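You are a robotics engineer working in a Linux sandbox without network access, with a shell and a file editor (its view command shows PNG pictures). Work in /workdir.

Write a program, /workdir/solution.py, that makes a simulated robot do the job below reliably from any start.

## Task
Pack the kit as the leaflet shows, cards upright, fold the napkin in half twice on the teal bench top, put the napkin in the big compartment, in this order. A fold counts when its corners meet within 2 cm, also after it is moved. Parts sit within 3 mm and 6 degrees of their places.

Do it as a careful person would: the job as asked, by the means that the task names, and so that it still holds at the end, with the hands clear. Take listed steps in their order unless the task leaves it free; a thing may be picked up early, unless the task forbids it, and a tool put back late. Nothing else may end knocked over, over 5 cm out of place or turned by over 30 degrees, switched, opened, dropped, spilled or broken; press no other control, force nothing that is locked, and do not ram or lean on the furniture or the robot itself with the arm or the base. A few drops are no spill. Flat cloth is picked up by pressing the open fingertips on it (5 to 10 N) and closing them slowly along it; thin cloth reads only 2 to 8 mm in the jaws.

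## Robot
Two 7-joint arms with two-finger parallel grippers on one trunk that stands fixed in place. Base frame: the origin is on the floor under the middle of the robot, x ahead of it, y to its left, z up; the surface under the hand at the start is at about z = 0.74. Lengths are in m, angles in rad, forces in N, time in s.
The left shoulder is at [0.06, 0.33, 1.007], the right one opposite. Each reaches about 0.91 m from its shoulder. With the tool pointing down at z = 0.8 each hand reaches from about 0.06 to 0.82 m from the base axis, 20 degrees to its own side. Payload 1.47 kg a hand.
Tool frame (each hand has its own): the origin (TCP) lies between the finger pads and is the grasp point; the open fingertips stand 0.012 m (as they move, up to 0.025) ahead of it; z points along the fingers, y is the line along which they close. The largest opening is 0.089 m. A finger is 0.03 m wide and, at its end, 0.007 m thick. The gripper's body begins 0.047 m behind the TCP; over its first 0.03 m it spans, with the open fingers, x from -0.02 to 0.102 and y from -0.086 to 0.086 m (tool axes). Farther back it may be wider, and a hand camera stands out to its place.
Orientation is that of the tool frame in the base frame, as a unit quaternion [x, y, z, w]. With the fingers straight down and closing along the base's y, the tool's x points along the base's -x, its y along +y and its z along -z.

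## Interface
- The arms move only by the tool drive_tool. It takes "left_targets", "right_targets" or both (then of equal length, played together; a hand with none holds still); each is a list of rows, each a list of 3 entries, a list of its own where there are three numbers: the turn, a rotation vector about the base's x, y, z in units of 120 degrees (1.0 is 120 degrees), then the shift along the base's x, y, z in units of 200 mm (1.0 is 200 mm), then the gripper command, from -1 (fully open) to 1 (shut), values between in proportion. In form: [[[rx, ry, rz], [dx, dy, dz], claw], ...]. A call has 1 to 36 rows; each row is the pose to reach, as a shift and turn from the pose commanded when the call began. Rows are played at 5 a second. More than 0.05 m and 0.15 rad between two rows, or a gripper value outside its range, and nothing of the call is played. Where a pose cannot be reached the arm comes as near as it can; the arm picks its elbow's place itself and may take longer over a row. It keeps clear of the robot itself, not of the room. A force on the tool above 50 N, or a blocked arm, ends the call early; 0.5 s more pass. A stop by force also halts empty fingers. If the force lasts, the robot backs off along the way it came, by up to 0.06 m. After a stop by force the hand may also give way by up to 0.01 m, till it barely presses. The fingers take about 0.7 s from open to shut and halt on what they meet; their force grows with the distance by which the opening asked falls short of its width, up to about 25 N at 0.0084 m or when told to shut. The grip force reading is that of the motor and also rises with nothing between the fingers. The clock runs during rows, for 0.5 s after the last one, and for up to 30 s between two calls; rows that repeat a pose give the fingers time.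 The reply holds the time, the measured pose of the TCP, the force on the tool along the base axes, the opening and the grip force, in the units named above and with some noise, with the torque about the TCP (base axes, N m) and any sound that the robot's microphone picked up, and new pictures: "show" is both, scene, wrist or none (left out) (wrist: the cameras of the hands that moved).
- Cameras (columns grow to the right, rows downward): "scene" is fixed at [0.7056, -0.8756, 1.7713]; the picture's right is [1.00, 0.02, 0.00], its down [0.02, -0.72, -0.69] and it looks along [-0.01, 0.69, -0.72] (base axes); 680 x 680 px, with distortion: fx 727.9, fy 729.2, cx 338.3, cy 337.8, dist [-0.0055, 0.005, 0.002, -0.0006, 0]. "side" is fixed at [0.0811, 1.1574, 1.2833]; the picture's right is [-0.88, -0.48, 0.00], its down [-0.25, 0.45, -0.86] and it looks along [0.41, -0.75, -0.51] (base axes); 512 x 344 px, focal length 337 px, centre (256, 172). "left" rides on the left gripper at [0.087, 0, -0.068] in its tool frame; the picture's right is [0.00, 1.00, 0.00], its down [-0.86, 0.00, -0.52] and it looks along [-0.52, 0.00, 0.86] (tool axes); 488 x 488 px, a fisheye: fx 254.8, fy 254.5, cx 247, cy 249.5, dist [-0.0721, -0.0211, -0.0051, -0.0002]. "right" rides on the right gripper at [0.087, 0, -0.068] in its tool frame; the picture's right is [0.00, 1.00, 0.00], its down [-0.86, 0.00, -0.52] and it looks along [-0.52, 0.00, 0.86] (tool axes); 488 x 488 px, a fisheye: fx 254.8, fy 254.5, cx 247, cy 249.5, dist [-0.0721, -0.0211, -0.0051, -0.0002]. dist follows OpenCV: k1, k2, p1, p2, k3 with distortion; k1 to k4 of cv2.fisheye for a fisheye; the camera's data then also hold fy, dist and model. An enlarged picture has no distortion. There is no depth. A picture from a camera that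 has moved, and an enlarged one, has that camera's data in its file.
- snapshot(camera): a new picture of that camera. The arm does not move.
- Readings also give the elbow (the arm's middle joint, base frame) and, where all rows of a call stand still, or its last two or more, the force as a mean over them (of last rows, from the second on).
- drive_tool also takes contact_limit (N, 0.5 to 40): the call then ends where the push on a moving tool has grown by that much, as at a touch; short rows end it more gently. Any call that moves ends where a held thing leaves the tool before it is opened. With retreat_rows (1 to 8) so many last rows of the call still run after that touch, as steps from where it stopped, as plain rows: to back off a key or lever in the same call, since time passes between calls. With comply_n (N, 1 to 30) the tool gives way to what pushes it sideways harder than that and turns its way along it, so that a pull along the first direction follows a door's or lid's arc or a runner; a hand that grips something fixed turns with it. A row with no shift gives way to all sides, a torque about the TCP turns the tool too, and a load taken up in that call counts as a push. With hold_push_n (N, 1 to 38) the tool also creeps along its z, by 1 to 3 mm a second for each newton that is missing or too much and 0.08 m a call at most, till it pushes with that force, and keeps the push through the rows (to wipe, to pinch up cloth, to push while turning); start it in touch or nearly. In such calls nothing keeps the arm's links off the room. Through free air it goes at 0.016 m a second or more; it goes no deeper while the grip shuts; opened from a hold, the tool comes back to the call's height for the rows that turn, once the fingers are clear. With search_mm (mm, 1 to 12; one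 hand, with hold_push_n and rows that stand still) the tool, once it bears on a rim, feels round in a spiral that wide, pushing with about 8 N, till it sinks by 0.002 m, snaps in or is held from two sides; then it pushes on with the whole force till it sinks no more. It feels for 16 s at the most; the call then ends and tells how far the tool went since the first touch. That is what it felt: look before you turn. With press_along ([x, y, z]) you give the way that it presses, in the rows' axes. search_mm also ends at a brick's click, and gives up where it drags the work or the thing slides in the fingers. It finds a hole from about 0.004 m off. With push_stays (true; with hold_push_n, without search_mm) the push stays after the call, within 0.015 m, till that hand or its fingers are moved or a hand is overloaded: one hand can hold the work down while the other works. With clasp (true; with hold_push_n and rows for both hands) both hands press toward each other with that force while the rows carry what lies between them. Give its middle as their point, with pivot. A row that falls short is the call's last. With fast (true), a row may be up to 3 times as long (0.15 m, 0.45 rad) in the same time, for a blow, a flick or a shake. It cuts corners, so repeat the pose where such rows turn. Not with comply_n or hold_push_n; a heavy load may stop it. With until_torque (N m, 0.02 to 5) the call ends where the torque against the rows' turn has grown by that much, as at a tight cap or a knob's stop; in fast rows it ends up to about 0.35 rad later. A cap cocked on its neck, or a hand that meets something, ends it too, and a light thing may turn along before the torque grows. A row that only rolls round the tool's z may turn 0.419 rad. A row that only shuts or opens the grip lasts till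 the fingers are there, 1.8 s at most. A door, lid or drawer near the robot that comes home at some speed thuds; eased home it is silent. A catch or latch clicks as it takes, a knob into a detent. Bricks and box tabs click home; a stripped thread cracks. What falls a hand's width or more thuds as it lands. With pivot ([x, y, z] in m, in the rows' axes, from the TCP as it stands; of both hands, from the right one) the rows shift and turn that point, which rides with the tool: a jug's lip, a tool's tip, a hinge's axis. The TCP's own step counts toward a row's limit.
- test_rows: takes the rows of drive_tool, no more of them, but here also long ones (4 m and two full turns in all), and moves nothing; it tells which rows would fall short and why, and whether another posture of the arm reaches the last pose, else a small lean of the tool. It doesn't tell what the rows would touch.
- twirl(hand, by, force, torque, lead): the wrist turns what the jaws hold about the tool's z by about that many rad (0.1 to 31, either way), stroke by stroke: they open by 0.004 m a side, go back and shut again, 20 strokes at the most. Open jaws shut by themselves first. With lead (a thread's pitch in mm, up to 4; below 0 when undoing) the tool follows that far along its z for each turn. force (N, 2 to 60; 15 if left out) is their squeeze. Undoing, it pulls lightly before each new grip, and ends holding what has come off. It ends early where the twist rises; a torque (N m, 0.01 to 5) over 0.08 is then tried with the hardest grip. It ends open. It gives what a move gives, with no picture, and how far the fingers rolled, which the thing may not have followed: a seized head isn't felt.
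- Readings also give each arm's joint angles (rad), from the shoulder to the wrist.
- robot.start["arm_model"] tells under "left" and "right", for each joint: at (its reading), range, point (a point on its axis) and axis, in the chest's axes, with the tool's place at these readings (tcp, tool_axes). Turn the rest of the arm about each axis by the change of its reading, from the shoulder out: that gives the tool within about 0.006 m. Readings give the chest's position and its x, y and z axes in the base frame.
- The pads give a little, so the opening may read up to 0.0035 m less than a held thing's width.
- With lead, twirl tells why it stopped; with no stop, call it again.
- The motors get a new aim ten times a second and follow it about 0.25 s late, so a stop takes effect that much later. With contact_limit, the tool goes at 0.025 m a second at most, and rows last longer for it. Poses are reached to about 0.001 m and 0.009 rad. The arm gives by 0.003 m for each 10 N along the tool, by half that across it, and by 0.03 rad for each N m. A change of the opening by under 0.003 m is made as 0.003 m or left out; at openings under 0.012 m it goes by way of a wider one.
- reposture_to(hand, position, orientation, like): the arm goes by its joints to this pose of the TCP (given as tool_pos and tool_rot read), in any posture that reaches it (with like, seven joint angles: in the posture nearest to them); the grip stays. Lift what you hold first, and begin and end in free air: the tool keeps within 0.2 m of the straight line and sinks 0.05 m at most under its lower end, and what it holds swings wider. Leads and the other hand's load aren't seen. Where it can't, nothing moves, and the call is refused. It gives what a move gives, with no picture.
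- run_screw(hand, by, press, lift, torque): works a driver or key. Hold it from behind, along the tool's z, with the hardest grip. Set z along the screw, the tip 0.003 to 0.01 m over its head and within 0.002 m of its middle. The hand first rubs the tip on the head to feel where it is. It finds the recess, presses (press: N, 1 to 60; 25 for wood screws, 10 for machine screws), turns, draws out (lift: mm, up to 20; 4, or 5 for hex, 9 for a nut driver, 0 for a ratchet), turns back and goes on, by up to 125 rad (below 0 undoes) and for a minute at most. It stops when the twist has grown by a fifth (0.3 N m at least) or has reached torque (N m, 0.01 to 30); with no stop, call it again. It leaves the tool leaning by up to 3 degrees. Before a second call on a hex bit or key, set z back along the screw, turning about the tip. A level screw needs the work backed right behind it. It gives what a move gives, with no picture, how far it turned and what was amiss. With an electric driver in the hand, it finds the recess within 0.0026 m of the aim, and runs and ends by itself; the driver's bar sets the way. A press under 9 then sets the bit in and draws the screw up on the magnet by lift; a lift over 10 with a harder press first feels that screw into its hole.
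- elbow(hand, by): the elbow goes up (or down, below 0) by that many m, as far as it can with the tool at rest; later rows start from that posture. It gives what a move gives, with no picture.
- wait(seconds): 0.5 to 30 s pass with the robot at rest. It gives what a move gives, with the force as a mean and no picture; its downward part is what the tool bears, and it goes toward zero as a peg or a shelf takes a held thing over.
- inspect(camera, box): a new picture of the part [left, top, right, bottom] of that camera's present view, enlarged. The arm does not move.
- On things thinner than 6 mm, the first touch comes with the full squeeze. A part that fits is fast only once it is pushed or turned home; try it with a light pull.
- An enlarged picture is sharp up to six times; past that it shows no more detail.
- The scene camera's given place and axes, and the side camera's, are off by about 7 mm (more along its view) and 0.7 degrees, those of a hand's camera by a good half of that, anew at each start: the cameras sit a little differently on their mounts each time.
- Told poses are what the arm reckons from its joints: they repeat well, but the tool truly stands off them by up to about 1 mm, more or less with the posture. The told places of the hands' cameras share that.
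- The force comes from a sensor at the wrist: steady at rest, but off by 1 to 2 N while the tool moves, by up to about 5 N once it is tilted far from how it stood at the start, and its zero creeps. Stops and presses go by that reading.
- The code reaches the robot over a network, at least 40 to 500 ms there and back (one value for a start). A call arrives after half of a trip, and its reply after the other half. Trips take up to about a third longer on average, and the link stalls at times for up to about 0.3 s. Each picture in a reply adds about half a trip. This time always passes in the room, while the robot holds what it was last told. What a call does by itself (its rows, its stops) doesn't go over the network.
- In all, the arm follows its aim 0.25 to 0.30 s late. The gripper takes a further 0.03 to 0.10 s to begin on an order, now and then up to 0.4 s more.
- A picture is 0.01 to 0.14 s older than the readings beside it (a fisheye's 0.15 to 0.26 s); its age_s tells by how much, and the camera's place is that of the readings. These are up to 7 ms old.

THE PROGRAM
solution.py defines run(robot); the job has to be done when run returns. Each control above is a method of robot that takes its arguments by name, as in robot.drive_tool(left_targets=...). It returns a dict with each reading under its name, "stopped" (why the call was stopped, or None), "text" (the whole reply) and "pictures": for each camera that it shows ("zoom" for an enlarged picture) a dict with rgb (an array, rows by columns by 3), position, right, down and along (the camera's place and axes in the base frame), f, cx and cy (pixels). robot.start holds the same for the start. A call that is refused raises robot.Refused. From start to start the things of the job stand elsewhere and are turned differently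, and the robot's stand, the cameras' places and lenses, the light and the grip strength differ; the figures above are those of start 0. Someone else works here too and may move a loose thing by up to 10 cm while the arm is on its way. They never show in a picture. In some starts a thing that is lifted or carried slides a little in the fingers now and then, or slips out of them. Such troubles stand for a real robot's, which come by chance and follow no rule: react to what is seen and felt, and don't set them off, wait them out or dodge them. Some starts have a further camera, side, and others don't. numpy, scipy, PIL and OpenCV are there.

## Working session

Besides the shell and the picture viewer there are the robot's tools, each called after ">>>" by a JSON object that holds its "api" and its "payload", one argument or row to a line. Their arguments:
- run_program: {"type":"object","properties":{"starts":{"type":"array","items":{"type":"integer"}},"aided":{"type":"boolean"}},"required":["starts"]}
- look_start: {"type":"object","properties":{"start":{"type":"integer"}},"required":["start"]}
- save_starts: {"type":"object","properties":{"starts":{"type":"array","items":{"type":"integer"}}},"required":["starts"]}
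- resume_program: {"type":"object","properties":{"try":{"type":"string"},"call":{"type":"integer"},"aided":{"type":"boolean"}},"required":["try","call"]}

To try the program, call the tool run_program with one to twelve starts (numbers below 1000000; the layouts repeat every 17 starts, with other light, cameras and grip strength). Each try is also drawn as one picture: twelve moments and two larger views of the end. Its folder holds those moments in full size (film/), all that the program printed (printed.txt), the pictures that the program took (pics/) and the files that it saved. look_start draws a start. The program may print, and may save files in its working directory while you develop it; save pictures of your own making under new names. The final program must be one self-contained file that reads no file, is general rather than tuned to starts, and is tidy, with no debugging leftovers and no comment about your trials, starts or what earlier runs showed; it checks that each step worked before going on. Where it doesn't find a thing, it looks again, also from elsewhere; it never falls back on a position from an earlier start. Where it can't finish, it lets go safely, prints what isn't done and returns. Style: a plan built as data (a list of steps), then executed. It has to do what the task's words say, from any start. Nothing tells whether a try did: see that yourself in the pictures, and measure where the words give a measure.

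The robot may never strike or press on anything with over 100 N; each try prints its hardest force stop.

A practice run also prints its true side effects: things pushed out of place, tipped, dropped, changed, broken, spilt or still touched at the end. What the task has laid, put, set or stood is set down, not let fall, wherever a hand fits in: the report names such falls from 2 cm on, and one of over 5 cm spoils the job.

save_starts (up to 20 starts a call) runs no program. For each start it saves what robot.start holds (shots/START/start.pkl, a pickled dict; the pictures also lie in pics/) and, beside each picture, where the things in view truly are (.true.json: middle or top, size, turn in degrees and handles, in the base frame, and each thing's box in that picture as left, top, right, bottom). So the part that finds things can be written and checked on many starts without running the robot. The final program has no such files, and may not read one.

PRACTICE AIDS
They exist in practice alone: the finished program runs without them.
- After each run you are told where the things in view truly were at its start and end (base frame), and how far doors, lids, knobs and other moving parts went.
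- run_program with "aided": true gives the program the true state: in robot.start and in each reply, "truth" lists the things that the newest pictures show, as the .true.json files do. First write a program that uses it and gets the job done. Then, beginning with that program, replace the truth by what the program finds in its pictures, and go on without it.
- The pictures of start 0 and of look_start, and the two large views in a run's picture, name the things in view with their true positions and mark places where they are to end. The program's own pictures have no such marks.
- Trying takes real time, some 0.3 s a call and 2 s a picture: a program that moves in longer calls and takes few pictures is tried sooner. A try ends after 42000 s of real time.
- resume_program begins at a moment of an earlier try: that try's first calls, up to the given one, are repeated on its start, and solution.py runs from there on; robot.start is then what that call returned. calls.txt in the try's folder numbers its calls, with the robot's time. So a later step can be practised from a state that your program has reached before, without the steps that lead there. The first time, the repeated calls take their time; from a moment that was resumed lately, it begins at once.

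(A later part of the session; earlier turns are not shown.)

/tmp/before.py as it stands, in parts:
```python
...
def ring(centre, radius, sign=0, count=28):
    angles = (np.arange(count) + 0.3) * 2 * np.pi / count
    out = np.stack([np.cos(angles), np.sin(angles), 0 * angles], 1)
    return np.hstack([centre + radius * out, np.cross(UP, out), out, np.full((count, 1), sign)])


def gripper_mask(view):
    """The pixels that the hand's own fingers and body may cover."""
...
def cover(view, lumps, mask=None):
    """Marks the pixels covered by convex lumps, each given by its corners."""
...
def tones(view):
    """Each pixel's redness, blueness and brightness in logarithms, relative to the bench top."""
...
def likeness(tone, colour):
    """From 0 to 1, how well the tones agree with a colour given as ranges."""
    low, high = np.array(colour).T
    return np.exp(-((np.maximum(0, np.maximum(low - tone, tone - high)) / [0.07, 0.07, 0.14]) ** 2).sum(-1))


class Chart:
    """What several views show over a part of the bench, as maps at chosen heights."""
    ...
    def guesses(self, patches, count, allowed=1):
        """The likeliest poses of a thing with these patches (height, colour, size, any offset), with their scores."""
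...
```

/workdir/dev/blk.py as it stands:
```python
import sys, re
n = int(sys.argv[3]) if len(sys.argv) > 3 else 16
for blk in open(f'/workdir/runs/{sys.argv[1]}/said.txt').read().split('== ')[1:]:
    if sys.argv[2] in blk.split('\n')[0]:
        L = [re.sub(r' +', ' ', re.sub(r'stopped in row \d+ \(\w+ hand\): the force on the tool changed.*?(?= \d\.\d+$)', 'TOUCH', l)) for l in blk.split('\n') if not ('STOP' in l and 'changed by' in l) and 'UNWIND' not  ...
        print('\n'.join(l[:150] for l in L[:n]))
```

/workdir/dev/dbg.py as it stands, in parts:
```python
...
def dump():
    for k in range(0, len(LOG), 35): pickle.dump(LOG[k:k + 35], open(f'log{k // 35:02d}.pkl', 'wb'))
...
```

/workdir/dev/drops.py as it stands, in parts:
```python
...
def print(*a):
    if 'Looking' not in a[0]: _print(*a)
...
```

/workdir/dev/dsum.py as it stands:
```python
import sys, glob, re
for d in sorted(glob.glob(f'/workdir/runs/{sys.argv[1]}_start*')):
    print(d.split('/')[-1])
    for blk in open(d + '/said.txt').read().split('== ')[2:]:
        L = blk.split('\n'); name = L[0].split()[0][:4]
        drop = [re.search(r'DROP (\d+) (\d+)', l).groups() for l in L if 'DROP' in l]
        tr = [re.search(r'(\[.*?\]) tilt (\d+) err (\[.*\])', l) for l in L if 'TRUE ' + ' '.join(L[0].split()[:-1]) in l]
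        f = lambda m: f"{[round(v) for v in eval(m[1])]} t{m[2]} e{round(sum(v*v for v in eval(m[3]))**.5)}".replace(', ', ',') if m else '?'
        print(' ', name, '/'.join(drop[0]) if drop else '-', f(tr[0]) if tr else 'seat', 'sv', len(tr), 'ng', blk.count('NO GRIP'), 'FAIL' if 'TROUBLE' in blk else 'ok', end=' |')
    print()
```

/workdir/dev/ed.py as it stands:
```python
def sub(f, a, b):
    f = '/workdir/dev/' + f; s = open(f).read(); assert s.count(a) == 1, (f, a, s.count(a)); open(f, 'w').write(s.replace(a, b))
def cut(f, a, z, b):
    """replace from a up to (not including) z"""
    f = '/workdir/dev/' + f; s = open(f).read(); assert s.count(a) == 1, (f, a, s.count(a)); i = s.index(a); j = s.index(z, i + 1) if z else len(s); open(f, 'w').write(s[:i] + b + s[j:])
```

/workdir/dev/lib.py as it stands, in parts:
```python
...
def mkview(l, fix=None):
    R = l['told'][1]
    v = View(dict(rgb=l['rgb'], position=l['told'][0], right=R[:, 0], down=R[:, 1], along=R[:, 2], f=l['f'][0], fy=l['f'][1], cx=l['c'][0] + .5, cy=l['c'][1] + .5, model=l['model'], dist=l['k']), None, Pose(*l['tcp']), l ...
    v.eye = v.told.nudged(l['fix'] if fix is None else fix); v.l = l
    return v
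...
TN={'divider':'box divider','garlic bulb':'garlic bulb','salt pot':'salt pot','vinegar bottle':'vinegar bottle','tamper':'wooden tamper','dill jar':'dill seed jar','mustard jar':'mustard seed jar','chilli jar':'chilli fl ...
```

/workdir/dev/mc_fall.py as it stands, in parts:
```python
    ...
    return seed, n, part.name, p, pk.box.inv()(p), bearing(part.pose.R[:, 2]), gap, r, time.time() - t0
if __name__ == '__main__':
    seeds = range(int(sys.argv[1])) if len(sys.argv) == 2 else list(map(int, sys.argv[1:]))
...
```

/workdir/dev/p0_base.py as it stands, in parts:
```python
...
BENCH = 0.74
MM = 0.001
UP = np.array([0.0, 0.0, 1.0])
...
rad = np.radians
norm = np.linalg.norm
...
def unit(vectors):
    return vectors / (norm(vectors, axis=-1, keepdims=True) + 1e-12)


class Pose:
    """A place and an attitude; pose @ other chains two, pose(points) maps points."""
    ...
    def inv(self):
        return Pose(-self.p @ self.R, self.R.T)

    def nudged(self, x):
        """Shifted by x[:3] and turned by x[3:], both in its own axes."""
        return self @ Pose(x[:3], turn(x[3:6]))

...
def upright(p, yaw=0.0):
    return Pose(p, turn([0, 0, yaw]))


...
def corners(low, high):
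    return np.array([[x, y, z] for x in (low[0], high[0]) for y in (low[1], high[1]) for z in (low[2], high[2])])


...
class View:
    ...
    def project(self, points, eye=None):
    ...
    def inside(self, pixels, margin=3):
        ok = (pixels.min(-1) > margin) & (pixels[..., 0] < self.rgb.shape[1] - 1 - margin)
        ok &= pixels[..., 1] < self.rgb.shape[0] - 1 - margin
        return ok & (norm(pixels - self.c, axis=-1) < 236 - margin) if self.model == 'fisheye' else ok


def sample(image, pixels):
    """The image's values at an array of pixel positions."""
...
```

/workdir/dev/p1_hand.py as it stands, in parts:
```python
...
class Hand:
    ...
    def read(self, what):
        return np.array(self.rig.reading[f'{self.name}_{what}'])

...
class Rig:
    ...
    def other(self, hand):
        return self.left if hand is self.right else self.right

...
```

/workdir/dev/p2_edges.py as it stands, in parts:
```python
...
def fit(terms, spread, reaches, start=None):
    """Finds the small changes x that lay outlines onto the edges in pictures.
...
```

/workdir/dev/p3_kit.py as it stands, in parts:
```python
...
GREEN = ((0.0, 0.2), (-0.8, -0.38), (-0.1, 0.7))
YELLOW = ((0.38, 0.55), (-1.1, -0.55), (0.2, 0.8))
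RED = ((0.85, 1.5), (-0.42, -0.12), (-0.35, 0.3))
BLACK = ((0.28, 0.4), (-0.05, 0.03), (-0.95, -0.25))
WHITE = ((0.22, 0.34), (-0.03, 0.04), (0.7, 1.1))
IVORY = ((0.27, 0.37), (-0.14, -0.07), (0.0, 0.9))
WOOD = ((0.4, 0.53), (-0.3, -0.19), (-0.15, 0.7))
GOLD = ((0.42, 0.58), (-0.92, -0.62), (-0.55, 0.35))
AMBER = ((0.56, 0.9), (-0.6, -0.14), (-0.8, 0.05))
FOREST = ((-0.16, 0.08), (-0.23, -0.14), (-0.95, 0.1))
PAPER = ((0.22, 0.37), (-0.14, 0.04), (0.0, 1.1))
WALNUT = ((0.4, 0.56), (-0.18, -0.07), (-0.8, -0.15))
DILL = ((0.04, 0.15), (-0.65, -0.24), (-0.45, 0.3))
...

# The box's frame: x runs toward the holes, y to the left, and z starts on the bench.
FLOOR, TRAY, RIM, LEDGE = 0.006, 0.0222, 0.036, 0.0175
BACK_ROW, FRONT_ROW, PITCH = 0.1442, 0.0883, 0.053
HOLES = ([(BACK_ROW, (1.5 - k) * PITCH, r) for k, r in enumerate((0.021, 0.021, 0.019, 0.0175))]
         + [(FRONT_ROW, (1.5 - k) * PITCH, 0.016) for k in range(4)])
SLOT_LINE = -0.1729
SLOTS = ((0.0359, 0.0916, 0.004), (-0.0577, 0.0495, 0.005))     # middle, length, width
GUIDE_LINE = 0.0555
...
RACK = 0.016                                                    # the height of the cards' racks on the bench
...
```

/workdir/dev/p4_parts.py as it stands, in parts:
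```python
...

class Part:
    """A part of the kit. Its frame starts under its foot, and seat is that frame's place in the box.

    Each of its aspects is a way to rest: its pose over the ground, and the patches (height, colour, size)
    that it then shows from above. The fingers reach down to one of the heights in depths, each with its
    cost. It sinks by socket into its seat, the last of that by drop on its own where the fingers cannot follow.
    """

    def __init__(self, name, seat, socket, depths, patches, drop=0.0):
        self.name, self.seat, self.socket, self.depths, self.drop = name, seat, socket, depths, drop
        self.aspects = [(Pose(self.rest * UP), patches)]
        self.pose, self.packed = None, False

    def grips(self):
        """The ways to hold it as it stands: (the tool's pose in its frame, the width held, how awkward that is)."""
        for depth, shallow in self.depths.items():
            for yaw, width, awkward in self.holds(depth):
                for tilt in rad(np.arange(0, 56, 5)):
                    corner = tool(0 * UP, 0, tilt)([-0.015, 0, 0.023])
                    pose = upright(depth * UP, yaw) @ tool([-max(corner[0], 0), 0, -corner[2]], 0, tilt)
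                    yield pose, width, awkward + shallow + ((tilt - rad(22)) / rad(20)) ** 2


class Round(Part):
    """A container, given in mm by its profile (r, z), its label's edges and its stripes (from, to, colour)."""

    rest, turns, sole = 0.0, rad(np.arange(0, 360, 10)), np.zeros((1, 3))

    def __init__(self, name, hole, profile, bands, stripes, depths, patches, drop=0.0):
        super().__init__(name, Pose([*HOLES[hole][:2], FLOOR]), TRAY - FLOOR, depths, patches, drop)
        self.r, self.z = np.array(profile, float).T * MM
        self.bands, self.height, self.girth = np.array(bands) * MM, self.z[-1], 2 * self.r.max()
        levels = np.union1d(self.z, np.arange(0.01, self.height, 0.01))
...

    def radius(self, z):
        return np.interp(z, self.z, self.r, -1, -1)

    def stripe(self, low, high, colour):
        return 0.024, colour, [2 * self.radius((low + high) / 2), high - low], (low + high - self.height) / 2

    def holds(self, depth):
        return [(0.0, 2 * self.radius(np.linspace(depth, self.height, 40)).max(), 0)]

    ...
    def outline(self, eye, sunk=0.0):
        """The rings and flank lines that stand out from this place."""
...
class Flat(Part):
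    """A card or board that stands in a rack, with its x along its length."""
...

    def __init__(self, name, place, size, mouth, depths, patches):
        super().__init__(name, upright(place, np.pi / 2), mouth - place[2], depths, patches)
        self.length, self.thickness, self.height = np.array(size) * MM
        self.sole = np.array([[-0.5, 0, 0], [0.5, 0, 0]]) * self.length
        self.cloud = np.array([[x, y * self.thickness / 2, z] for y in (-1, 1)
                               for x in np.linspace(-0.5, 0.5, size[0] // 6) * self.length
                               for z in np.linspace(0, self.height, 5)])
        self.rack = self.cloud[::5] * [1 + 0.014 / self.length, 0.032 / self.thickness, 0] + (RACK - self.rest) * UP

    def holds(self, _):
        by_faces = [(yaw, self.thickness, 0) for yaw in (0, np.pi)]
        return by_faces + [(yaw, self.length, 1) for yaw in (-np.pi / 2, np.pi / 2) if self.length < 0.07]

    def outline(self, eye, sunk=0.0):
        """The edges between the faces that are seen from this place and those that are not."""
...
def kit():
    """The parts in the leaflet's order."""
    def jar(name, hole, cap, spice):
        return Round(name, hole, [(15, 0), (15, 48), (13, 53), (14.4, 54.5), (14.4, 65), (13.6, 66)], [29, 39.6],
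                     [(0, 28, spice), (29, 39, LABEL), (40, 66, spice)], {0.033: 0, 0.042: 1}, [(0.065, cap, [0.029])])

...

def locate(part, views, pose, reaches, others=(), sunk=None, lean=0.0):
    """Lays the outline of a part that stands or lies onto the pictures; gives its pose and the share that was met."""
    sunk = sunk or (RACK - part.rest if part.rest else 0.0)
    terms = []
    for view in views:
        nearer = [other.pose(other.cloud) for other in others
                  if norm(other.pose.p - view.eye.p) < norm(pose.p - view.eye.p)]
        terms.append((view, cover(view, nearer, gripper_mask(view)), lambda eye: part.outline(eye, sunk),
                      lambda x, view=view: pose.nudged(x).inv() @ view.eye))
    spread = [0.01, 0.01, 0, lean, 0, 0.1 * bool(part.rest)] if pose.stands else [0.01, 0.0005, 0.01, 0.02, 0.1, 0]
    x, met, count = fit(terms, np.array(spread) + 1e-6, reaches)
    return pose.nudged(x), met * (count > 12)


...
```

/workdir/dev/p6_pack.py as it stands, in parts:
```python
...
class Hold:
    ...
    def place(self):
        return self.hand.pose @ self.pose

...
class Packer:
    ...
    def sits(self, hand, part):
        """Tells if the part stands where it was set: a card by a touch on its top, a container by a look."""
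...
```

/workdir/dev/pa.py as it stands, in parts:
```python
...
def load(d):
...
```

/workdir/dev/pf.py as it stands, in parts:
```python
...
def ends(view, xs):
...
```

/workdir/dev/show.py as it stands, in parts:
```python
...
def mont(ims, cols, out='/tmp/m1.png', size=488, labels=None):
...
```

```bash
cd /workdir
cat > dev/mkset.py <<'E'
from lib import *
out = []
for d in sorted(glob.glob('/workdir/runs/10[01]_start*')):
    L = load(d); last = None
    for k, l in enumerate(L):
        if 'box' in l:
            T = {}
            for m in L[k - 7:k + 1]: T.update({t['name']: t for t in (m['truth']['things'] if isinstance(m['truth'], dict) else m['truth'])})
            c = {n: np.array(T[TN[n]]['centre']) for n in TN if TN[n] in T}; odd = {n: c[n] for n in c if T[TN[n]]['tilt'] > 10}
            if last is not None and all(n in last and norm(odd[n] - last[n]) < 0.008 for n in odd): continue
            new = [n for n in odd if last is None or n not in last or norm(odd[n] - last[n]) > 0.008]; last = c
            out.append(dict(run=d.split('/')[-1], k=k, views=[{a: b for a, b in m.items() if a != 'truth'} for m in L[k - 7:k + 1]], T=T, box=l['box'], new=new))
print(len(out), sum(len(o['new']) for o in out)); print(out[-1]['T']['gift card']); print(out[-1]['T']['kit price ticket']); print(out[-1]['T']['divider rack'], list(out[-1]['T']))
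pickle.dump(out, open('/workdir/dev/set101.pkl', 'wb'))
E
cd dev && python3 mkset.py; sed -n 1,99p p2_edges.py
```

```text
64 81
{'name': 'gift card', 'centre': [0.508, -0.064, 0.747], 'size': [0.09, 0.003, 0.058], 'yaw': 46.0, 'tilt': 90, 'foot_top_z': [0.746, 0.749]}
{'name': 'kit price ticket', 'centre': [0.411, -0.082, 0.75], 'size': [0.048, 0.004, 0.05], 'yaw': -93.0, 'tilt': 110, 'foot_top_z': [0.74, 0.761]}
{'name': 'divider rack', 'centre': [0.688, -0.209, 0.748], 'size': [0.344, 0.032, 0.016], 'yaw': -4.0, 'tilt': 0, 'foot_top_z': [0.74, 0.756]} ['gift box', 'dill seed jar', 'mustard seed jar', 'chilli flake jar', 'peppercorn jar', 'garlic bulb', 'salt pot', 'vinegar bottle', 'wooden tamper', 'box divider', 'gift card', 'kit price ticket', 'napkin', 'teal bench top', 'big compartment', 'short ticket block', 'divider rack']


# ---------------------------------------------------------------- fitting outlines to pictures

def edge(a, b, outward, sign=0, step=0.004):
    """Rows of point, tangent, outward direction and sign (+1: brighter outward, 0: either)."""
    a, b = np.array(a, float), np.array(b, float)
    count = max(2, int(norm(b - a) / step))
    points = a + (b - a) * ((np.arange(count) + 0.5) / count)[:, None]
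    return np.hstack([points, np.tile([*unit(b - a), *outward, sign], (count, 1))])


def ring(centre, radius, sign=0, count=28):
    angles = (np.arange(count) + 0.3) * 2 * np.pi / count
    out = np.stack([np.cos(angles), np.sin(angles), 0 * angles], 1)
    return np.hstack([centre + radius * out, np.cross(UP, out), out, np.full((count, 1), sign)])


def gripper_mask(view):
    """The pixels that the hand's own fingers and body may cover."""
    half = view.width / 2
    tip = fingertip(view.width) + 0.0015
    lumps = [corners([-0.04, -0.05, -0.09], [0.022, 0.05, -0.042])]
    for side in (-1, 1):
        lumps += [corners([-0.0165, half - 0.001, tip - 0.04], [0.0165, half + 0.0082, tip]) * [1, side, 1],
                  corners([-0.012, half, tip - 0.05], [0.012, half + 0.014, tip - 0.018]) * [1, side, 1],
                  corners([-0.02, half - 0.002, -0.06], [0.02, half + 0.03, tip - 0.036]) * [1, side, 1]]
    return cover(view, [view.tcp(lump) for lump in lumps])


def fingertip(width):
    """How far the fingertips stand ahead of the TCP."""
    return np.sqrt(0.055 ** 2 - (width / 2 - 0.01) ** 2) - 0.031


def tips_at(point, yaw, tilt, width):
    """The tool pose that has the fingertips just on this point."""
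    pose = tool(point, yaw, tilt)
    return pose + (0.015 * abs(np.sin(tilt)) * UP - fingertip(width) * pose.R[:, 2])


def cover(view, lumps, mask=None):
    """Marks the pixels covered by convex lumps, each given by its corners."""
    mask = np.zeros(view.rgb.shape[:2], np.uint8) if mask is None else mask
    for lump in lumps:
        lump = np.vstack([lump, (lump + np.roll(lump, 1, 0)) / 2, (lump + np.roll(lump, 2, 0)) / 2])
        ahead = (lump - view.eye.p) @ view.eye.R[:, 2] > 0.01
        if ahead.sum() > 2:
            pixels = np.clip(view.project(lump[ahead]), -4000, 4000)
            cv2.fillConvexPoly(mask, cv2.convexHull(pixels.round().astype(np.int32)), 1)
    return mask


def across(view, rows, eye, mask):
    """The rows of an outline that can be seen, with their pixels, normals and pixels per metre."""
    pixels = view.project(rows[:, :3], eye)
    along = unit(view.project(rows[:, :3] + 1e-4 * rows[:, 3:6], eye) - pixels)
    normals = along[:, ::-1] * [-1, 1]
    outward = ((view.project(rows[:, :3] + 1e-4 * rows[:, 6:9], eye) - pixels) * normals).sum(1)
    normals *= np.where(outward < 0, -1, 1)[:, None]
    seen = view.inside(pixels, 5) & (sample(mask, pixels) == 0) & ((rows[:, :3] - eye.p) @ eye.R[:, 2] > 0.02)
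    scale = view.f[0] / np.median(norm(rows[:, :3] - eye.p, axis=1)) if len(rows) else 1.0
    return rows[seen], pixels[seen], normals[seen], scale


def contrast(change, signs):
    """The strength of an edge from the change of colour over it."""
    either = norm(change, axis=-1) / np.sqrt(3)
    return np.where(signs == 0, either, signs * change.mean(-1))


def trace(view, rows, eye, mask, reach):
    """Looks for the picture's edge within reach (m) of each point of the outline."""
    rows, pixels, normals, scale = across(view, rows, eye, mask)
    reach = max(reach * scale, 2.5)
    step = max(0.5, reach / 16)
    image = cv2.GaussianBlur(view.rgb.astype(np.float32), (0, 0), max(0.7, step))
    offsets = np.arange(-int(reach / step) - 2, int(reach / step) + 3) * step
    line = pixels[:, None] + normals[:, None] * offsets[:, None]
    sideways = 1.5 * normals[:, None, ::-1] * [-1, 1]
    colours = sum(sample(image, line + k * sideways) for k in (-1, 0, 1)) / 3
    change = (colours[:, 3:] - colours[:, :-3]) * 120 / (colours[:, 3:] + colours[:, :-3] + 60).mean(-1, keepdims=True)
    strength = contrast(change, rows[:, 9:10])
    offsets = (offsets[3:] + offsets[:-3]) / 2
    peaks = strength[:, 1:-1] * (strength[:, 1:-1] >= np.maximum(strength[:, :-2], strength[:, 2:]))
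    best = (np.sqrt(np.maximum(peaks, 0)) * np.exp(-(offsets[1:-1] / reach) ** 2)).argmax(1) + 1
    a, b, c = (strength[np.arange(len(best)), best + k] for k in (-1, 0, 1))
    shift = offsets[best] + step * np.clip((a - c) / np.minimum(2 * (a - 2 * b + c), -1e-6), -1, 1)
    weight = np.clip((b - 2.5) / 5, 0, 1) * (b >= np.maximum(a, c))
    return rows[:, :3], pixels + normals * shift[:, None], normals, weight, scale


def fit(terms, spread, reaches, start=None):
    """Finds the small changes x that lay outlines onto the edges in pictures.

    A term is (view, mask, outline, eye): eye(x) is the camera's pose in the outline's frame, and
    outline(eye) the rows to look for. spread tells how far each entry of x may be from zero.
    Returns x, the share of the outlines that was met, and how many points were in view.
    """
```

```bash
cd /workdir/dev && cat > showset.py <<'E'
from lib import *
S = pickle.load(open('set101.pkl', 'rb')); ims, labs = [], []
for i, o in enumerate(S):
    V = [mkview(l) for l in o['views']]
    for n in o['new']:
        t = o['T'][TN[n]]; c = np.array(t['centre'])
        if n in ('gift card', 'price ticket') or t['foot_top_z'][0] > 0.7405 or n == 'garlic bulb':
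            v = min(V, key=lambda v: norm(v.eye.p - c) + (not v.inside(v.project(c), 25)) + sample(cv2.dilate(gripper_mask(v), np.ones((31, 31))), v.project(c)[None])[0])
            p = v.project(c); ims.append(cv2.getRectSubPix(v.rgb, (110, 110), tuple(map(float, p)))); labs.append(f"{i} {n[:4]} {t['tilt']}")
print(len(ims)); mont(ims[:54], 9, size=170, labels=labs)
E
python3 showset.py
```

```text
39
```

View /tmp/m1.png

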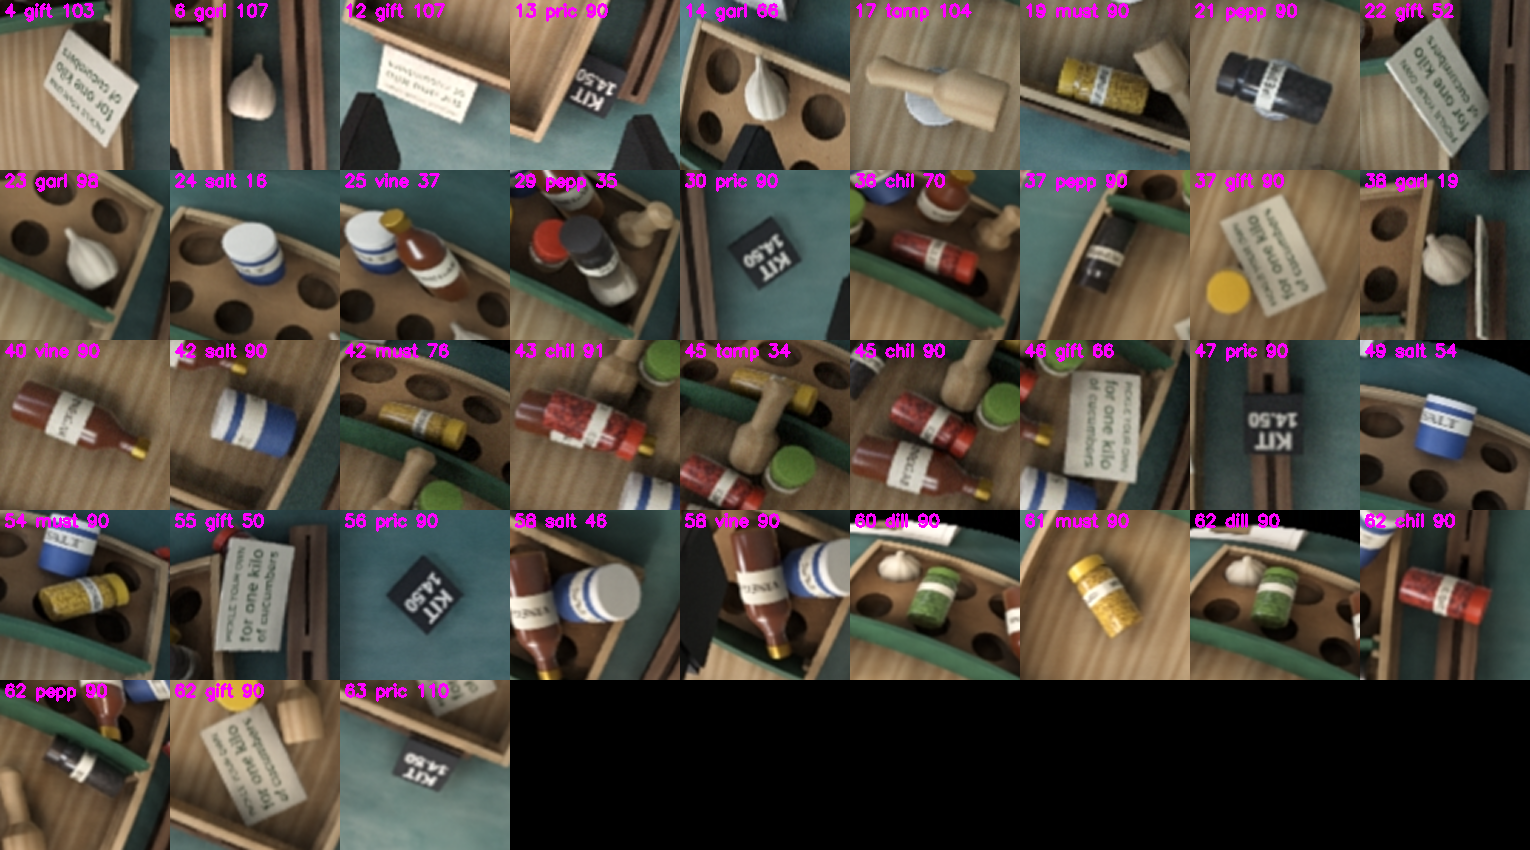

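```bash
cd /workdir/dev && mkdir -p ../bak/pre_seek && cp p[0-9]_*.py ../bak/pre_seek/ && cat > tone101.py <<'E'
from lib import *
S = pickle.load(open('set101.pkl', 'rb')); K = {p.name: p for p in kit()}
Z = {'garlic bulb': [0, 52], 'salt pot': [0, 25, 42, 50, 58], 'vinegar bottle': [0, 29, 55, 96, 107], 'tamper': [0, 90]}
acc = {}
for o in S[::2]:
    V = [mkview(l) for l in o['views']]; TO = [tones(v) for v in V]; box = Pose(*o['box'])
    def add(key, pts, nrm):
        for v, t in zip(V, TO):
            px = v.project(pts); ok = ((unit(v.eye.p - pts) * nrm).sum(1) > 0.45) & v.inside(px) & (sample(gripper_mask(v), px) == 0) & (norm(v.eye.p - pts, axis=1) < 0.48)
            acc.setdefault(key, []).append(sample(t, px)[ok])
    add('floor', box(corners([-0.12, -0.07, .006], [0, .07, .006])), UP); add('tray', box(corners([0.116, -0.053, TRAY], [0.117, .053, TRAY])), UP)
    for n, p in K.items():
        t = o['T'].get(TN[n])
        if not t or p.rest or t['tilt'] > 2 or t['foot_top_z'][0] > 0.741: continue
        foot = np.array([*t['centre'][:2], BENCH]); zs = np.array(Z.get(n, [0, 29, 39.6, 54, 66])) * MM
        for a, b in zip(zs, zs[1:]):
            for z in np.linspace(a, b, 7)[2:-2]:
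                r = ring(foot + z * UP, p.radius(z)); add((n[:4], round(b * 1000)), r[:, :3], r[:, 6:9])
        add((n[:4], 'top'), ring(foot + p.height * UP, p.r[-1] * .6)[:, :3], UP)
for k, v in acc.items():
    v = np.vstack(v); print(k, len(v), str(np.percentile(v, [12, 88], axis=0).T.round(2).astype(float).round(2).tolist()).replace(' ', ''))
E
python3 tone101.py
```

```text
floor 694 [[0.4,0.46],[-0.26,-0.19],[0.01,0.44]]
tray 1048 [[0.48,0.57],[-0.32,-0.24],[-0.29,0.39]]
('chil', 29) 642 [[0.41,0.93],[-0.09,-0.03],[-1.11,-0.5]]
('chil', 40) 721 [[0.26,0.39],[-0.09,-0.04],[-0.07,0.68]]
('chil', 54) 764 [[0.72,1.06],[-0.13,-0.07],[-0.74,-0.06]]
('chil', 66) 746 [[1.14,1.33],[-0.31,-0.19],[-0.66,-0.09]]
('chil', 'top') 1927 [[1.12,1.33],[-0.32,-0.18],[-0.28,-0.02]]
('pepp', 29) 695 [[-0.02,0.14],[-0.03,0.02],[-1.19,-0.79]]
('pepp', 40) 837 [[0.24,0.3],[-0.09,-0.04],[-0.07,0.6]]
('pepp', 54) 960 [[0.18,0.28],[-0.06,0.02],[-1.03,-0.46]]
('pepp', 66) 1138 [[0.25,0.33],[-0.04,0.01],[-1.08,-0.66]]
('pepp', 'top') 2652 [[0.31,0.38],[-0.04,0.01],[-0.85,-0.47]]
('must', 29) 579 [[0.31,0.47],[-0.64,-0.32],[-0.79,-0.1]]
('must', 40) 624 [[0.29,0.35],[-0.17,-0.11],[-0.15,0.64]]
('must', 54) 652 [[0.45,0.51],[-0.75,-0.55],[-0.44,0.23]]
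('must', 66) 689 [[0.45,0.5],[-0.99,-0.86],[-0.29,0.36]]
('must', 'top') 1616 [[0.45,0.5],[-0.97,-0.74],[0.16,0.42]]
('salt', 25) 89 [[-0.04,0.05],[0.34,0.49],[-1.07,-0.23]]
('salt', 42) 98 [[0.22,0.32],[-0.1,-0.02],[-0.01,0.74]]
('salt', 50) 97 [[0.12,0.24],[0.13,0.23],[-0.53,0.29]]
('salt', 58) 105 [[0.22,0.29],[-0.01,0.04],[0.16,0.9]]
('salt', 'top') 189 [[0.27,0.31],[-0.01,0.01],[0.71,0.82]]
('vine', 29) 268 [[0.19,0.55],[-0.17,-0.04],[-1.12,-0.59]]
('vine', 55) 249 [[0.24,0.32],[-0.12,-0.05],[-0.02,0.75]]
('vine', 96) 243 [[0.51,0.8],[-0.26,-0.09],[-0.7,0.03]]
('vine', 107) 291 [[0.38,0.53],[-0.9,-0.57],[-0.83,-0.36]]
('vine', 'top') 541 [[0.37,0.54],[-0.83,-0.38],[-0.31,0.52]]
('tamp', 90) 200 [[0.4,0.45],[-0.29,-0.21],[-0.2,0.41]]
('tamp', 'top') 672 [[0.39,0.47],[-0.26,-0.19],[0.14,0.5]]
('dill', 29) 524 [[-0.06,0.01],[-0.38,-0.15],[-0.92,-0.52]]
('dill', 40) 532 [[0.23,0.28],[-0.14,-0.07],[-0.06,0.62]]
('dill', 54) 490 [[0.0,0.11],[-0.44,-0.3],[-0.83,-0.13]]
('dill', 66) 461 [[-0.03,0.02],[-0.69,-0.58],[-0.68,0.01]]
('dill', 'top') 1207 [[0.02,0.09],[-0.7,-0.46],[-0.09,0.22]]
```

```bash
cd /workdir/dev && python3 - <<'E'
from ed import *
cut('p4_parts.py', 'class Part:', '    def grips(self):', '''class Part:
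    """A part of the kit. Its frame starts under its foot, and seat is that frame's place in the box.

    Standing, it shows patches (height, colour, size) from above. Its skin has rows of a point, its normal and
    the number of its colour. The fingers reach down to one of the heights in depths, each with its cost.
    It sinks by socket into its seat, the last of that by drop on its own where the fingers cannot follow.
    """

    def __init__(self, name, seat, socket, depths, patches, drop=0.0):
        self.name, self.seat, self.socket, self.depths, self.drop = name, seat, socket, depths, drop
        self.patches, self.pose, self.packed = patches, None, False

''')
cut('p4_parts.py', '    """A container, given in mm', '    def radius(self, z):', '''    """A container, given in mm by its profile (r, z), its label's edges and its stripes (upper end, colour)."""

    rest, turns, sole = 0.0, rad(np.arange(0, 360, 10)), np.zeros((1, 3))

    def __init__(self, name, hole, profile, bands, stripes, depths, patches, drop=0.0):
        super().__init__(name, Pose([*HOLES[hole][:2], FLOOR]), TRAY - FLOOR, depths, patches, drop)
        self.r, self.z = np.array(profile, float).T * MM
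        self.bands, self.height, self.girth = np.array(bands) * MM, self.z[-1], 2 * self.r.max()
        levels = np.union1d(self.z, np.arange(0.01, self.height, 0.01))
        self.cloud = np.vstack([ring(z * UP, self.radius(z), count=16)[:, :3] for z in levels])
        ends, self.colours = zip(*stripes)
        levels = np.linspace(0.003, self.height - 0.003, 9)
        rings = [*zip(levels, self.radius(levels), -np.gradient(self.radius(levels), levels)),
                 (0, 0.7 * self.r[0], -99), (self.height, 0.7 * self.r[-1], 99)]
        self.skin = np.array([[*(z * UP + r * out), *unit(out + rise * UP), np.searchsorted(ends[:-1], z / MM)]
                              for z, r, rise in rings for out in map(heading, rad(np.arange(0, 360, 36)) + 60 * z)])

''')
cut('p4_parts.py', '    def stripe(self, low', '    def holds(self, depth):', '')
cut('p4_parts.py', '    def __init__(self, name, place, size, mouth', '        self.sole = np.array([[-0.5', '''    def __init__(self, name, place, size, mouth, colour, depths, patches):
        super().__init__(name, upright(place, np.pi / 2), mouth - place[2], depths, patches)
        self.length, self.thickness, self.height = np.array(size) * MM
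        self.girth, self.colours = self.height, [colour]
''')
sub('p4_parts.py', '''+ (RACK - self.rest) * UP

''', '''+ (RACK - self.rest) * UP
        shares = np.linspace(-0.44, 0.44, 6)
        self.skin = np.array([[*((np.add(share, 0.5 * UP)) * size * MM), *np.trunc(2 * np.array(share)), 0]
                              for side in (-0.5, 0.5) for one in shares
                              for share in [(side, 0, one), (one, 0, side)] + [(one, side, other) for other in shares]])

''')
cut('p4_parts.py', "                     [(0, 28, spice)", 'def locate(', '''                     [(29, spice), (40, LABEL), (54, spice), (66, cap)], {0.033: 0, 0.042: 1}, [(0.065, cap, [0.029])])

    return [
        Flat('divider', (GUIDE_LINE, 0, FLOOR), (218, 6, 46), RIM, FOREST, {0.02: 0},
             [(height, FOREST, [0.218, 0.008]) for height in (0.03, 0.046)]),
        Round('garlic bulb', 0, [(15, 0), (18, 5.5), (19.3, 9), (19.5, 19.5), (17, 27.5), (10, 36), (4, 42), (3, 52)],
              [], [(52, IVORY)], {0.011: 0, 0.016: 4}, [(0.022, IVORY, [0.037])], drop=0.0105),
        Round('salt pot', 1, [(20, 0), (20, 56.5), (19, 58)], [25, 41.8, 50],
              [(25, BLUE), (42, LABEL), (50, BLUE), (58, PAPER)], {0.026: 0, 0.034: 1}, [(0.057, WHITE, [0.04])]),
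        Round('vinegar bottle', 2, [(18, 0), (18, 66), (14, 77), (8.2, 85), (7.7, 96), (9, 97), (9, 107)], [29, 55],
              [(29, AMBER), (55, LABEL), (96, AMBER), (107, GOLD)], {0.088: 0},
              [(0.105, GOLD, [0.018]), (0.072, AMBER, [0.034])]),
        Round('tamper', 3, [(16.5, 0), (16.5, 31.5), (9, 42), (8.4, 69), (11, 83), (6, 90)], [],
              [(90, WOOD)], {0.062: 0}, [(0.084, WOOD, [0.021]), (0.025, WOOD, [0.033])]),
        jar('dill jar', 4, GREEN, DILL),
        jar('mustard jar', 5, YELLOW, MUSTARD),
        jar('chilli jar', 6, RED, CHILLI),
        jar('peppercorn jar', 7, BLACK, PEPPER),
        Flat('gift card', (SLOT_LINE, SLOTS[0][0], 0.004), (90, 3, 58), RACK, PAPER, {0.035: 0},
             [(height, PAPER, [0.09, 0.006]) for height in (0.03, 0.055)]),
        Flat('price ticket', (SLOT_LINE, SLOTS[1][0], 0.004), (48, 4, 50), RACK, SLATE, {0.0345: 0},
             [(0.015, WALNUT, [0.06, 0.032]), (0.048, BLACK, [0.048, 0.006])])]


''')
cut('p3_kit.py', 'DILL = ', "\n# The box's frame", '''DILL = ((-0.02, 0.15), (-0.65, -0.24), (-0.8, 0.3))
MUSTARD = ((0.36, 0.53), (-0.85, -0.42), (-0.6, 0.6))
CHILLI = ((0.7, 1.25), (-0.25, 0.0), (-1.0, 0.35))
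PEPPER = ((0.18, 0.35), (-0.03, 0.05), (-1.2, -0.2))
BLUE = ((-0.05, 0.2), (0.18, 0.5), (-1.0, 0.3))
LABEL = ((0.24, 0.36), (-0.12, 0.0), (0.05, 1.0))
SLATE = ((0.24, 0.4), (-0.04, 0.08), (-1.1, 0.0))
''')
E
cat > seek.py <<'E'
class Sighting:
    """What several wide views show of one part's colours, where the things that are known do not hide them."""

    def __init__(self, part, views, others):
        self.part, self.maps = part, []
        for view in views:
            hidden, tone = cover(view, [other.pose(other.cloud) for other in others], gripper_mask(view)), tones(view)
            clear = (hidden == 0) & view.inside(np.indices(hidden.shape)[::-1].transpose(1, 2, 0))
            self.maps.append((view, np.dstack([likeness(tone, colour) for colour in part.colours]).astype(np.float32),
                              clear.astype(np.float32), tone))

    def fitness(self, places, turns, sunk=0.0):
        skin = self.part.skin[self.part.skin[:, 2] >= sunk]
        points, normals = skin[:, :3] @ turns.swapaxes(1, 2) + places[:, None], skin[:, 3:6] @ turns.swapaxes(1, 2)
        own = np.eye(len(self.part.colours))[skin[:, 6].astype(int)]
        sums = 0
        for view, colours, clear, tone in self.maps:
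            facing = (unit(view.eye.p - points) * normals).sum(-1)
            on, off = view.project(points), view.project(points + 0.005 * normals)
            front, rim = np.maximum(facing - 0.2, 0), (abs(facing) < 0.35) * sample(clear, off)
            like = lambda px: (sample(colours, px).reshape(*facing.shape, -1) * own).sum(-1)
            if MODE: apart = 1 - np.exp(-(((sample(tone, off) - sample(tone, 1.8 * on - 0.8 * off)) / [0.08, 0.08, 0.3]) ** 2).sum(-1))
            else: apart = 1 - like(off)
            seen = sample(clear, on)
            sums += np.array([front * seen * like(on), front * (0.75 * seen + 0.25), rim * apart, rim]).sum(-1)
        return sums[0] / (sums[1] + 1) * sums[2] / (sums[3] + 1)

    def refine(self, middle, rng):
        half = self.part.height / 2
        middles, turns = middle + rng.normal(0, 0.01, (400, 3)), Rotation.random(400, rng)
        for scale in np.geomspace(1, 0.15, 9):
            scores = self.fitness(middles - half * turns.apply(UP), turns.as_matrix())
            low = (turns.as_matrix()[:, 2] @ (self.part.cloud - half * UP).T).min(1) + middles[:, 2]
            scores -= 20 * np.maximum(0, BENCH - low)
            best = np.tile(np.argsort(-scores)[:12], 10)
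            steps = rng.normal(0, scale, (120, 6)) * (np.arange(120) >= 12)[:, None]
            middles, turns = middles[best] + 0.005 * steps[:, :3], Rotation.from_rotvec(0.25 * steps[:, 3:]) * turns[best]
        return Pose(middles[0] - half * turns[0].apply(UP), turns[0].as_matrix()), scores.max()

def locate6(part, views, pose, reaches, others=()):
    terms = []
    for view in views:
        nearer = [other.pose(other.cloud) for other in others if norm(other.pose.p - view.eye.p) < norm(pose.p - view.eye.p)]
        terms.append((view, cover(view, nearer, gripper_mask(view)), lambda eye: part.outline(eye, 0), lambda x, view=view: pose.nudged(x).inv() @ view.eye))
    x, met, count = fit(terms, np.array([.005] * 3 + [.15, .15, .15 * bool(part.rest)]) + 1e-6, reaches)
    return pose.nudged(x), met * (count > 12)

def seek(part, chart, views, others):
    rng, found = np.random.default_rng(0), []
    seeds = [(score, spot.p + h * UP) for h in (0.005, 0.02, 0.035, 0.05, 0.065) for spot, score in chart.guesses([(h, part.colours[0], [part.girth])], 3,
             np.all([norm(chart.grid[..., :2] - o.pose(o.height / 2 * UP)[:2], axis=-1) > 0.022 for o in others], 0))]
    kept = []
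    for score, p in sorted(seeds, key=lambda s: -s[0]):
        if score > 0.03 and len(kept) < 6 and all(norm(p - q) > 0.02 for q in kept): kept.append(p)
    for p in kept:
        near = sorted(views, key=lambda view: norm(view.eye.p - p))[:5]
        sg = Sighting(part, near, others)
        pose, f0 = sg.refine(p, rng)
        pose, met = locate6(part, near, pose, (0.004, 0.003, 0.002), others)
        found.append((sg.fitness(pose.p[None], pose.R[None])[0], met, f0, pose))
    return sorted(found, key=lambda f: -f[0] - 0.5 * f[1])
E
cat > tseek.py <<'E'
from lib import *
import multiprocessing as mp
cv2.setNumThreads(1); MODE = int(sys.argv[1])
exec(open('seek.py').read())
S = pickle.load(open('set101.pkl', 'rb'))
def setup(o):
    K = {p.name: p for p in kit()}
    for n, p in K.items():
        t = o['T'].get(TN[n])
        if t and t['tilt'] < 10: p.pose = upright(np.array(t['centre']) - p.height / 2 * UP, rad(t['yaw']))
    V = [mkview(l) for l in o['views']]; box = Pose(*o['box'])
    return K, V, box, Chart(V, (0.2, box.p[1] - 0.56), (1.02, box.p[1] + 0.15))
def one(job):
    i, n = job; o = S[i]; K, V, box, chart = setup(o); p = K[n]; t = o['T'][TN[n]]; t0 = time.time()
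    F = seek(p, chart, V, [q for q in K.values() if q.pose and q is not p])
    ev = lambda f: (round(norm(f[3](p.height / 2 * UP) - t['centre']) * 1000), round(np.degrees(np.arccos(f[3].R[2, 2]))))
    return i, n, t['tilt'], [(*ev(f), round(f[0] * 100), round(f[1] * 100)) for f in F], time.time() - t0, F[0][3] if F else None
if __name__ == '__main__':
    jobs = [(i, n) for i, o in enumerate(S) for n in o['new'] if i not in (17, 21, 29, 43, 45)]
    if len(sys.argv) > 2: jobs = [j for j in jobs if eval(sys.argv[2])]
    with mp.Pool() as P: R = P.map(one, jobs, 1)
    good = [r for r in R if r[3] and r[3][0][0] <= 4 and (abs(r[3][0][1] - r[2]) < 8 or r[1][0] in 'gp' and r[1][1] in 'ir')]
    print(len(good), 'of', len(R), round(np.mean([r[4] for r in R]), 1), 's; good:', ' '.join(f'{r[1][:2]}{r[3][0][2]}/{r[3][0][3]}' for r in good))
    for r in R:
        if not any(r is g for g in good): print(r[0], r[1][:4], r[2], str(r[3][:4]).replace(' ', ''))
    pickle.dump([(r[0], r[1], r[5].p, r[5].R) for r in good], open('found101.pkl', 'wb'))
E
export OMP_NUM_THREADS=1 OPENBLAS_NUM_THREADS=1; timeout 570 python3 tseek.py 0
```

```text
54 of 74 5.7 s; good: mu56/70 di65/89 gi82/92 ga68/93 vi63/84 ta86/98 mu70/89 ch68/92 pe72/78 gi87/97 pr78/58 sa76/94 ta80/95 mu57/92 mu46/70 vi59/85 pe60/79 ga66/88 sa60/85 vi48/73 di71/81 mu71/88 pe63/79 pr60/95 sa63/85 vi69/66 ta67/90 mu54/65 pe48/74 gi81/93 vi61/52 ta80/98 sa60/84 ch74/82 pe78/75 gi77/72 sa62/95 vi54/79 ta81/94 ta59/78 ta57/92 ta58/90 mu51/81 ch65/86 gi90/95 pr64/95 sa76/92 ta85/92 di53/85 mu51/79 mu57/85 di50/87 ch62/85 gi76/90
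14 garl 66 [(6,99,65,65),(16,122,61,62),(223,47,28,43),(239,51,30,37)]
15 vine 90 [(375,81,43,44),(422,106,46,28),(21,93,35,48),(398,119,43,23)]
16 vine 90 [(14,88,48,38),(420,113,48,34),(379,103,40,42),(388,90,41,39)]
19 tamp 96 [(297,93,59,35),(7,78,48,46),(294,103,55,30),(422,106,43,46)]
22 gift 52 [(10,100,54,48),(289,123,57,34),(544,88,64,19),(291,106,61,25)]
36 chil 70 [(2,106,63,64),(2,106,63,65),(3,105,62,61),(2,105,61,64)]
38 garl 19 [(20,138,61,61),(13,70,55,65),(8,27,59,49),(10,134,61,43)]
40 vine 90 [(244,111,50,41),(244,108,50,41),(195,91,39,46),(189,106,41,35)]
41 tamp 63 [(174,80,58,36),(162,81,54,36),(172,92,55,31),(113,127,35,31)]
42 must 76 [(2,103,42,78),(2,103,42,77),(1,99,45,69),(2,103,40,77)]
47 pric 90 [(5,75,56,74),(503,100,42,54),(421,85,43,47),(496,76,50,5)]
48 vine 90 [(23,90,52,50),(13,105,56,31),(490,115,39,24),(371,108,40,22)]
52 tamp 96 [(6,88,58,59),(44,86,47,34),(44,80,43,37),(220,100,44,33)]
57 vine 90 [(15,91,51,32),(388,119,46,21),(348,123,35,35),(332,99,35,34)]
58 vine 90 [(16,75,45,41),(85,105,41,37),(134,98,41,35),(168,115,45,22)]
59 tamp 96 [(217,78,59,41),(179,61,48,44),(337,95,48,43),(338,96,48,41)]
61 tamp 96 [(342,92,47,44),(339,92,48,35),(327,145,42,45),(150,91,37,37)]
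62 tamp 96 [(99,108,53,29),(338,85,45,43),(82,93,49,29),(54,105,42,31)]
62 pepp 90 [(3,82,36,53),(272,88,45,27),(412,106,23,42),(600,104,36,17)]
63 pric 110 [(503,106,65,37),(615,94,33,43),(730,147,50,5),(728,139,31,12)]
```

```bash
cd /workdir/dev; export OMP_NUM_THREADS=1 OPENBLAS_NUM_THREADS=1; timeout 570 python3 tseek.py 1
```

```text
57 of 74 5.9 s; good: mu58/68 di65/88 gi88/92 vi63/84 ta88/97 mu70/89 ch70/92 pe73/79 gi91/97 pr73/66 sa81/94 vi39/82 ta81/95 mu60/81 mu43/70 vi60/84 pe68/78 sa62/86 vi64/73 di73/80 mu72/88 pe66/78 pr60/95 sa69/86 vi66/79 ta69/90 mu54/71 pe49/74 gi86/94 ga70/77 vi59/62 ta80/98 ta57/83 sa64/83 ch76/81 pe80/74 gi79/95 pr61/72 vi71/77 sa68/94 vi55/80 ta82/93 ta63/90 ta60/92 ta64/89 mu54/82 ch66/86 gi93/94 pr64/94 sa79/92 ta86/93 di53/85 mu49/79 mu60/85 di54/85 ch65/84 gi81/91
6 garl 107 [(17,11,74,68),(439,112,30,43),(447,127,29,40),(456,107,28,35)]
14 garl 66 [(15,41,74,68),(17,55,72,57),(171,92,31,74),(227,11,29,30)]
16 vine 90 [(386,85,41,46),(387,86,39,49),(386,103,39,40),(382,106,38,41)]
19 tamp 96 [(291,83,66,36),(287,85,63,36),(9,108,56,44),(424,84,46,43)]
22 gift 52 [(5,49,67,63),(277,91,40,71),(297,89,53,28),(524,121,31,27)]
23 garl 98 [(17,27,68,70),(16,24,67,68),(387,125,22,40),(387,124,21,39)]
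36 chil 70 [(2,106,64,65),(2,106,64,64),(2,105,64,65),(2,106,64,63)]
40 vine 90 [(244,110,50,43),(195,91,42,46),(191,107,42,43),(193,106,41,38)]
42 must 76 [(1,101,47,71),(2,104,43,77),(2,103,43,78),(2,103,45,67)]
52 tamp 96 [(6,98,63,67),(49,50,53,40),(44,80,49,37),(44,86,52,29)]
57 vine 90 [(371,83,38,50),(369,83,37,50),(10,100,44,35),(372,83,38,47)]
58 vine 90 [(18,90,57,36),(129,93,45,42),(158,88,40,51),(153,86,40,42)]
59 tamp 96 [(218,77,65,41),(312,42,46,45),(178,64,48,40),(339,96,43,38)]
61 tamp 96 [(341,107,44,45),(315,37,43,40),(341,86,41,42),(142,88,39,37)]
62 tamp 96 [(55,102,53,43),(18,128,56,37),(54,79,58,30),(343,106,43,41)]
62 pepp 90 [(6,71,38,52),(421,93,40,27),(414,88,40,22),(273,82,38,27)]
63 pric 110 [(498,104,65,42),(779,91,39,60),(610,64,44,47),(592,146,36,51)]
```

```bash
cd /workdir/dev; grep -n "tones(\|likeness(\|Chart(\|\.look(" p7_napkin.py p8_fold.py | cut -c1-170; cat reg.py | head -30; python3 - <<'E'
from lib import *
for r in ('100_start129', '100_start133'):
    L = load(r); out = []
    for l in L[14:40]:
        logs = np.log(l['rgb'].astype(np.float32) + 10)[::4, ::4].reshape(-1, 3); t = np.stack([logs[:, 0] - logs[:, 1], logs[:, 2] - logs[:, 1], logs.mean(1)], 1)
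        teal = t[(t[:, 0] < -0.2) & (t[:, 1] > -0.22)]
        if len(teal) > 1500: out.append(f"{l['tag'][:3]}{np.median(teal, 0).round(2)}")
    print(*out[:12])
E
```

```text
p7_napkin.py:51:        return points, sample(tones(self.view), self.view.project(points))[..., 0]
p7_napkin.py:70:        chart = Chart([view], self.frame.p - 0.26, self.frame.p + 0.26)
p7_napkin.py:87:    chart = Chart([view], view.eye.p - 0.5, view.eye.p + 0.5, 0.0015)
p7_napkin.py:112:    tone = sample(tones(view), view.project(points))
p8_fold.py:68:            ends = open_corners(rig.left.look())
p8_fold.py:161:            view = hand.look()
p8_fold.py:184:        if self.cloth.lies_in(self.hand.look()):
p8_fold.py:323:        peek(self, 'stowed', self.hand.look())
import glob, re, numpy as np, sys
np.set_printoptions(precision=1, suppress=True, linewidth=200)
X = []
for r in sys.argv[1:]:
    D = sorted(glob.glob(f'runs/{r}_start*')); s = open(D[0] + '/solution.py').read()
    lead = re.findall(r'^LEAD = ([^#\n]*)', s, re.M); lead = np.array(list(eval(lead[0]).values())) * 1000 if lead else np.zeros(2)
    for d in D:
        S = [l.split() for l in open(d + '/said.txt')]
        t = [l for l in S if l[1:3] == ['seen', 'SQUARE']]; f = [l for l in S if l[1] == 'final']
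        if t and f:
            a, b = eval(t[0][4]), eval(t[0][6]); m = np.array(eval(f[-1][2])) - lead
            X.append([*m, a[1] - a[0], b[1] - b[0], len(f), *lead, *(np.array(eval(f[0][2])) - lead)])
X = np.array(X); A = np.c_[X[:, :2], np.ones(len(X))]
for k, n in ((2, 'L'), (3, 'A')):
    w = np.linalg.lstsq(A, X[:, k], rcond=None)[0]; print(n, w, 'sd', X[:, k].std().round(1), '->', (X[:, k] - A @ w).std().round(1))
for lead in np.unique(X[:, 5:7], axis=0): s = (X[:, 5:7] == lead).all(1); print(lead, s.sum(), 'm after 3', X[s, 7:].mean(0), X[s, 7:].std(0))
print(' '.join(f'({x[0]:.1f},{x[1]:.1f}|{x[2]:.0f},{x[3]:.0f}{"*" * int(x[4] > 1)})' for x in X[X[:, 0].argsort()]))
sur[-0.25 -0.02  4.81] sur[-0.24 -0.03  4.67] sur[-0.26 -0.03  4.53] sur[-0.27 -0.03  4.6 ] app[-0.25 -0.03  4.46] app[-0.26 -0.02  4.46] app[-0.25  0.    4.55] loo[-0.24  0.01  4.56] sig[-0.29  0.    4.49] app[-0.25 -0.01  4.3 ] loo[-0.25 -0.01  4.23] sig[-0.26 -0.02  4.41]
sur[-0.25 -0.07  4.58] sur[-0.24 -0.07  4.48] sur[-0.28 -0.07  4.33] sur[-0.28 -0.07  4.46] app[-0.28 -0.07  4.49] app[-0.25 -0.08  4.31] app[-0.23 -0.08  4.38] loo[-0.23 -0.08  3.92] sig[-0.27 -0.06  4.34] app[-0.23 -0.06  4.42] loo[-0.24 -0.06  4.2 ] sig[-0.27 -0.06  4.34]
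```

```bash
cd /workdir/dev; cat > rect101.py <<'E'
from lib import *
S = pickle.load(open('set101.pkl', 'rb')); K = {p.name: p for p in kit()}; ims = []
for i, n, p, R in pickle.load(open('found101.pkl', 'rb')):
    q = K[n]
    if not q.rest: continue
    P = Pose(p, R); V = [mkview(l) for l in S[i]['views']]
    v = min(V, key=lambda v: norm(v.eye.p - p) + (not v.inside(v.project(p), 25)) + sample(cv2.dilate(gripper_mask(v), np.ones((61, 61))), v.project(p)[None])[0])
    x, z = np.meshgrid(np.arange(-0.05, 0.05, 0.00033), np.arange(0.08, -0.02, -0.00033))
    im = sample(v.rgb, v.project(P(np.stack([x, 0 * x + q.thickness / 2 * np.sign(R[2, 1]), z], -1)))).copy(); im[::30, :8] = 255; im[:8, ::30] = 255; ims.append(im)
mont(ims[:10], 5, size=303)
E
python3 rect101.py
```

```text
(no output)
```

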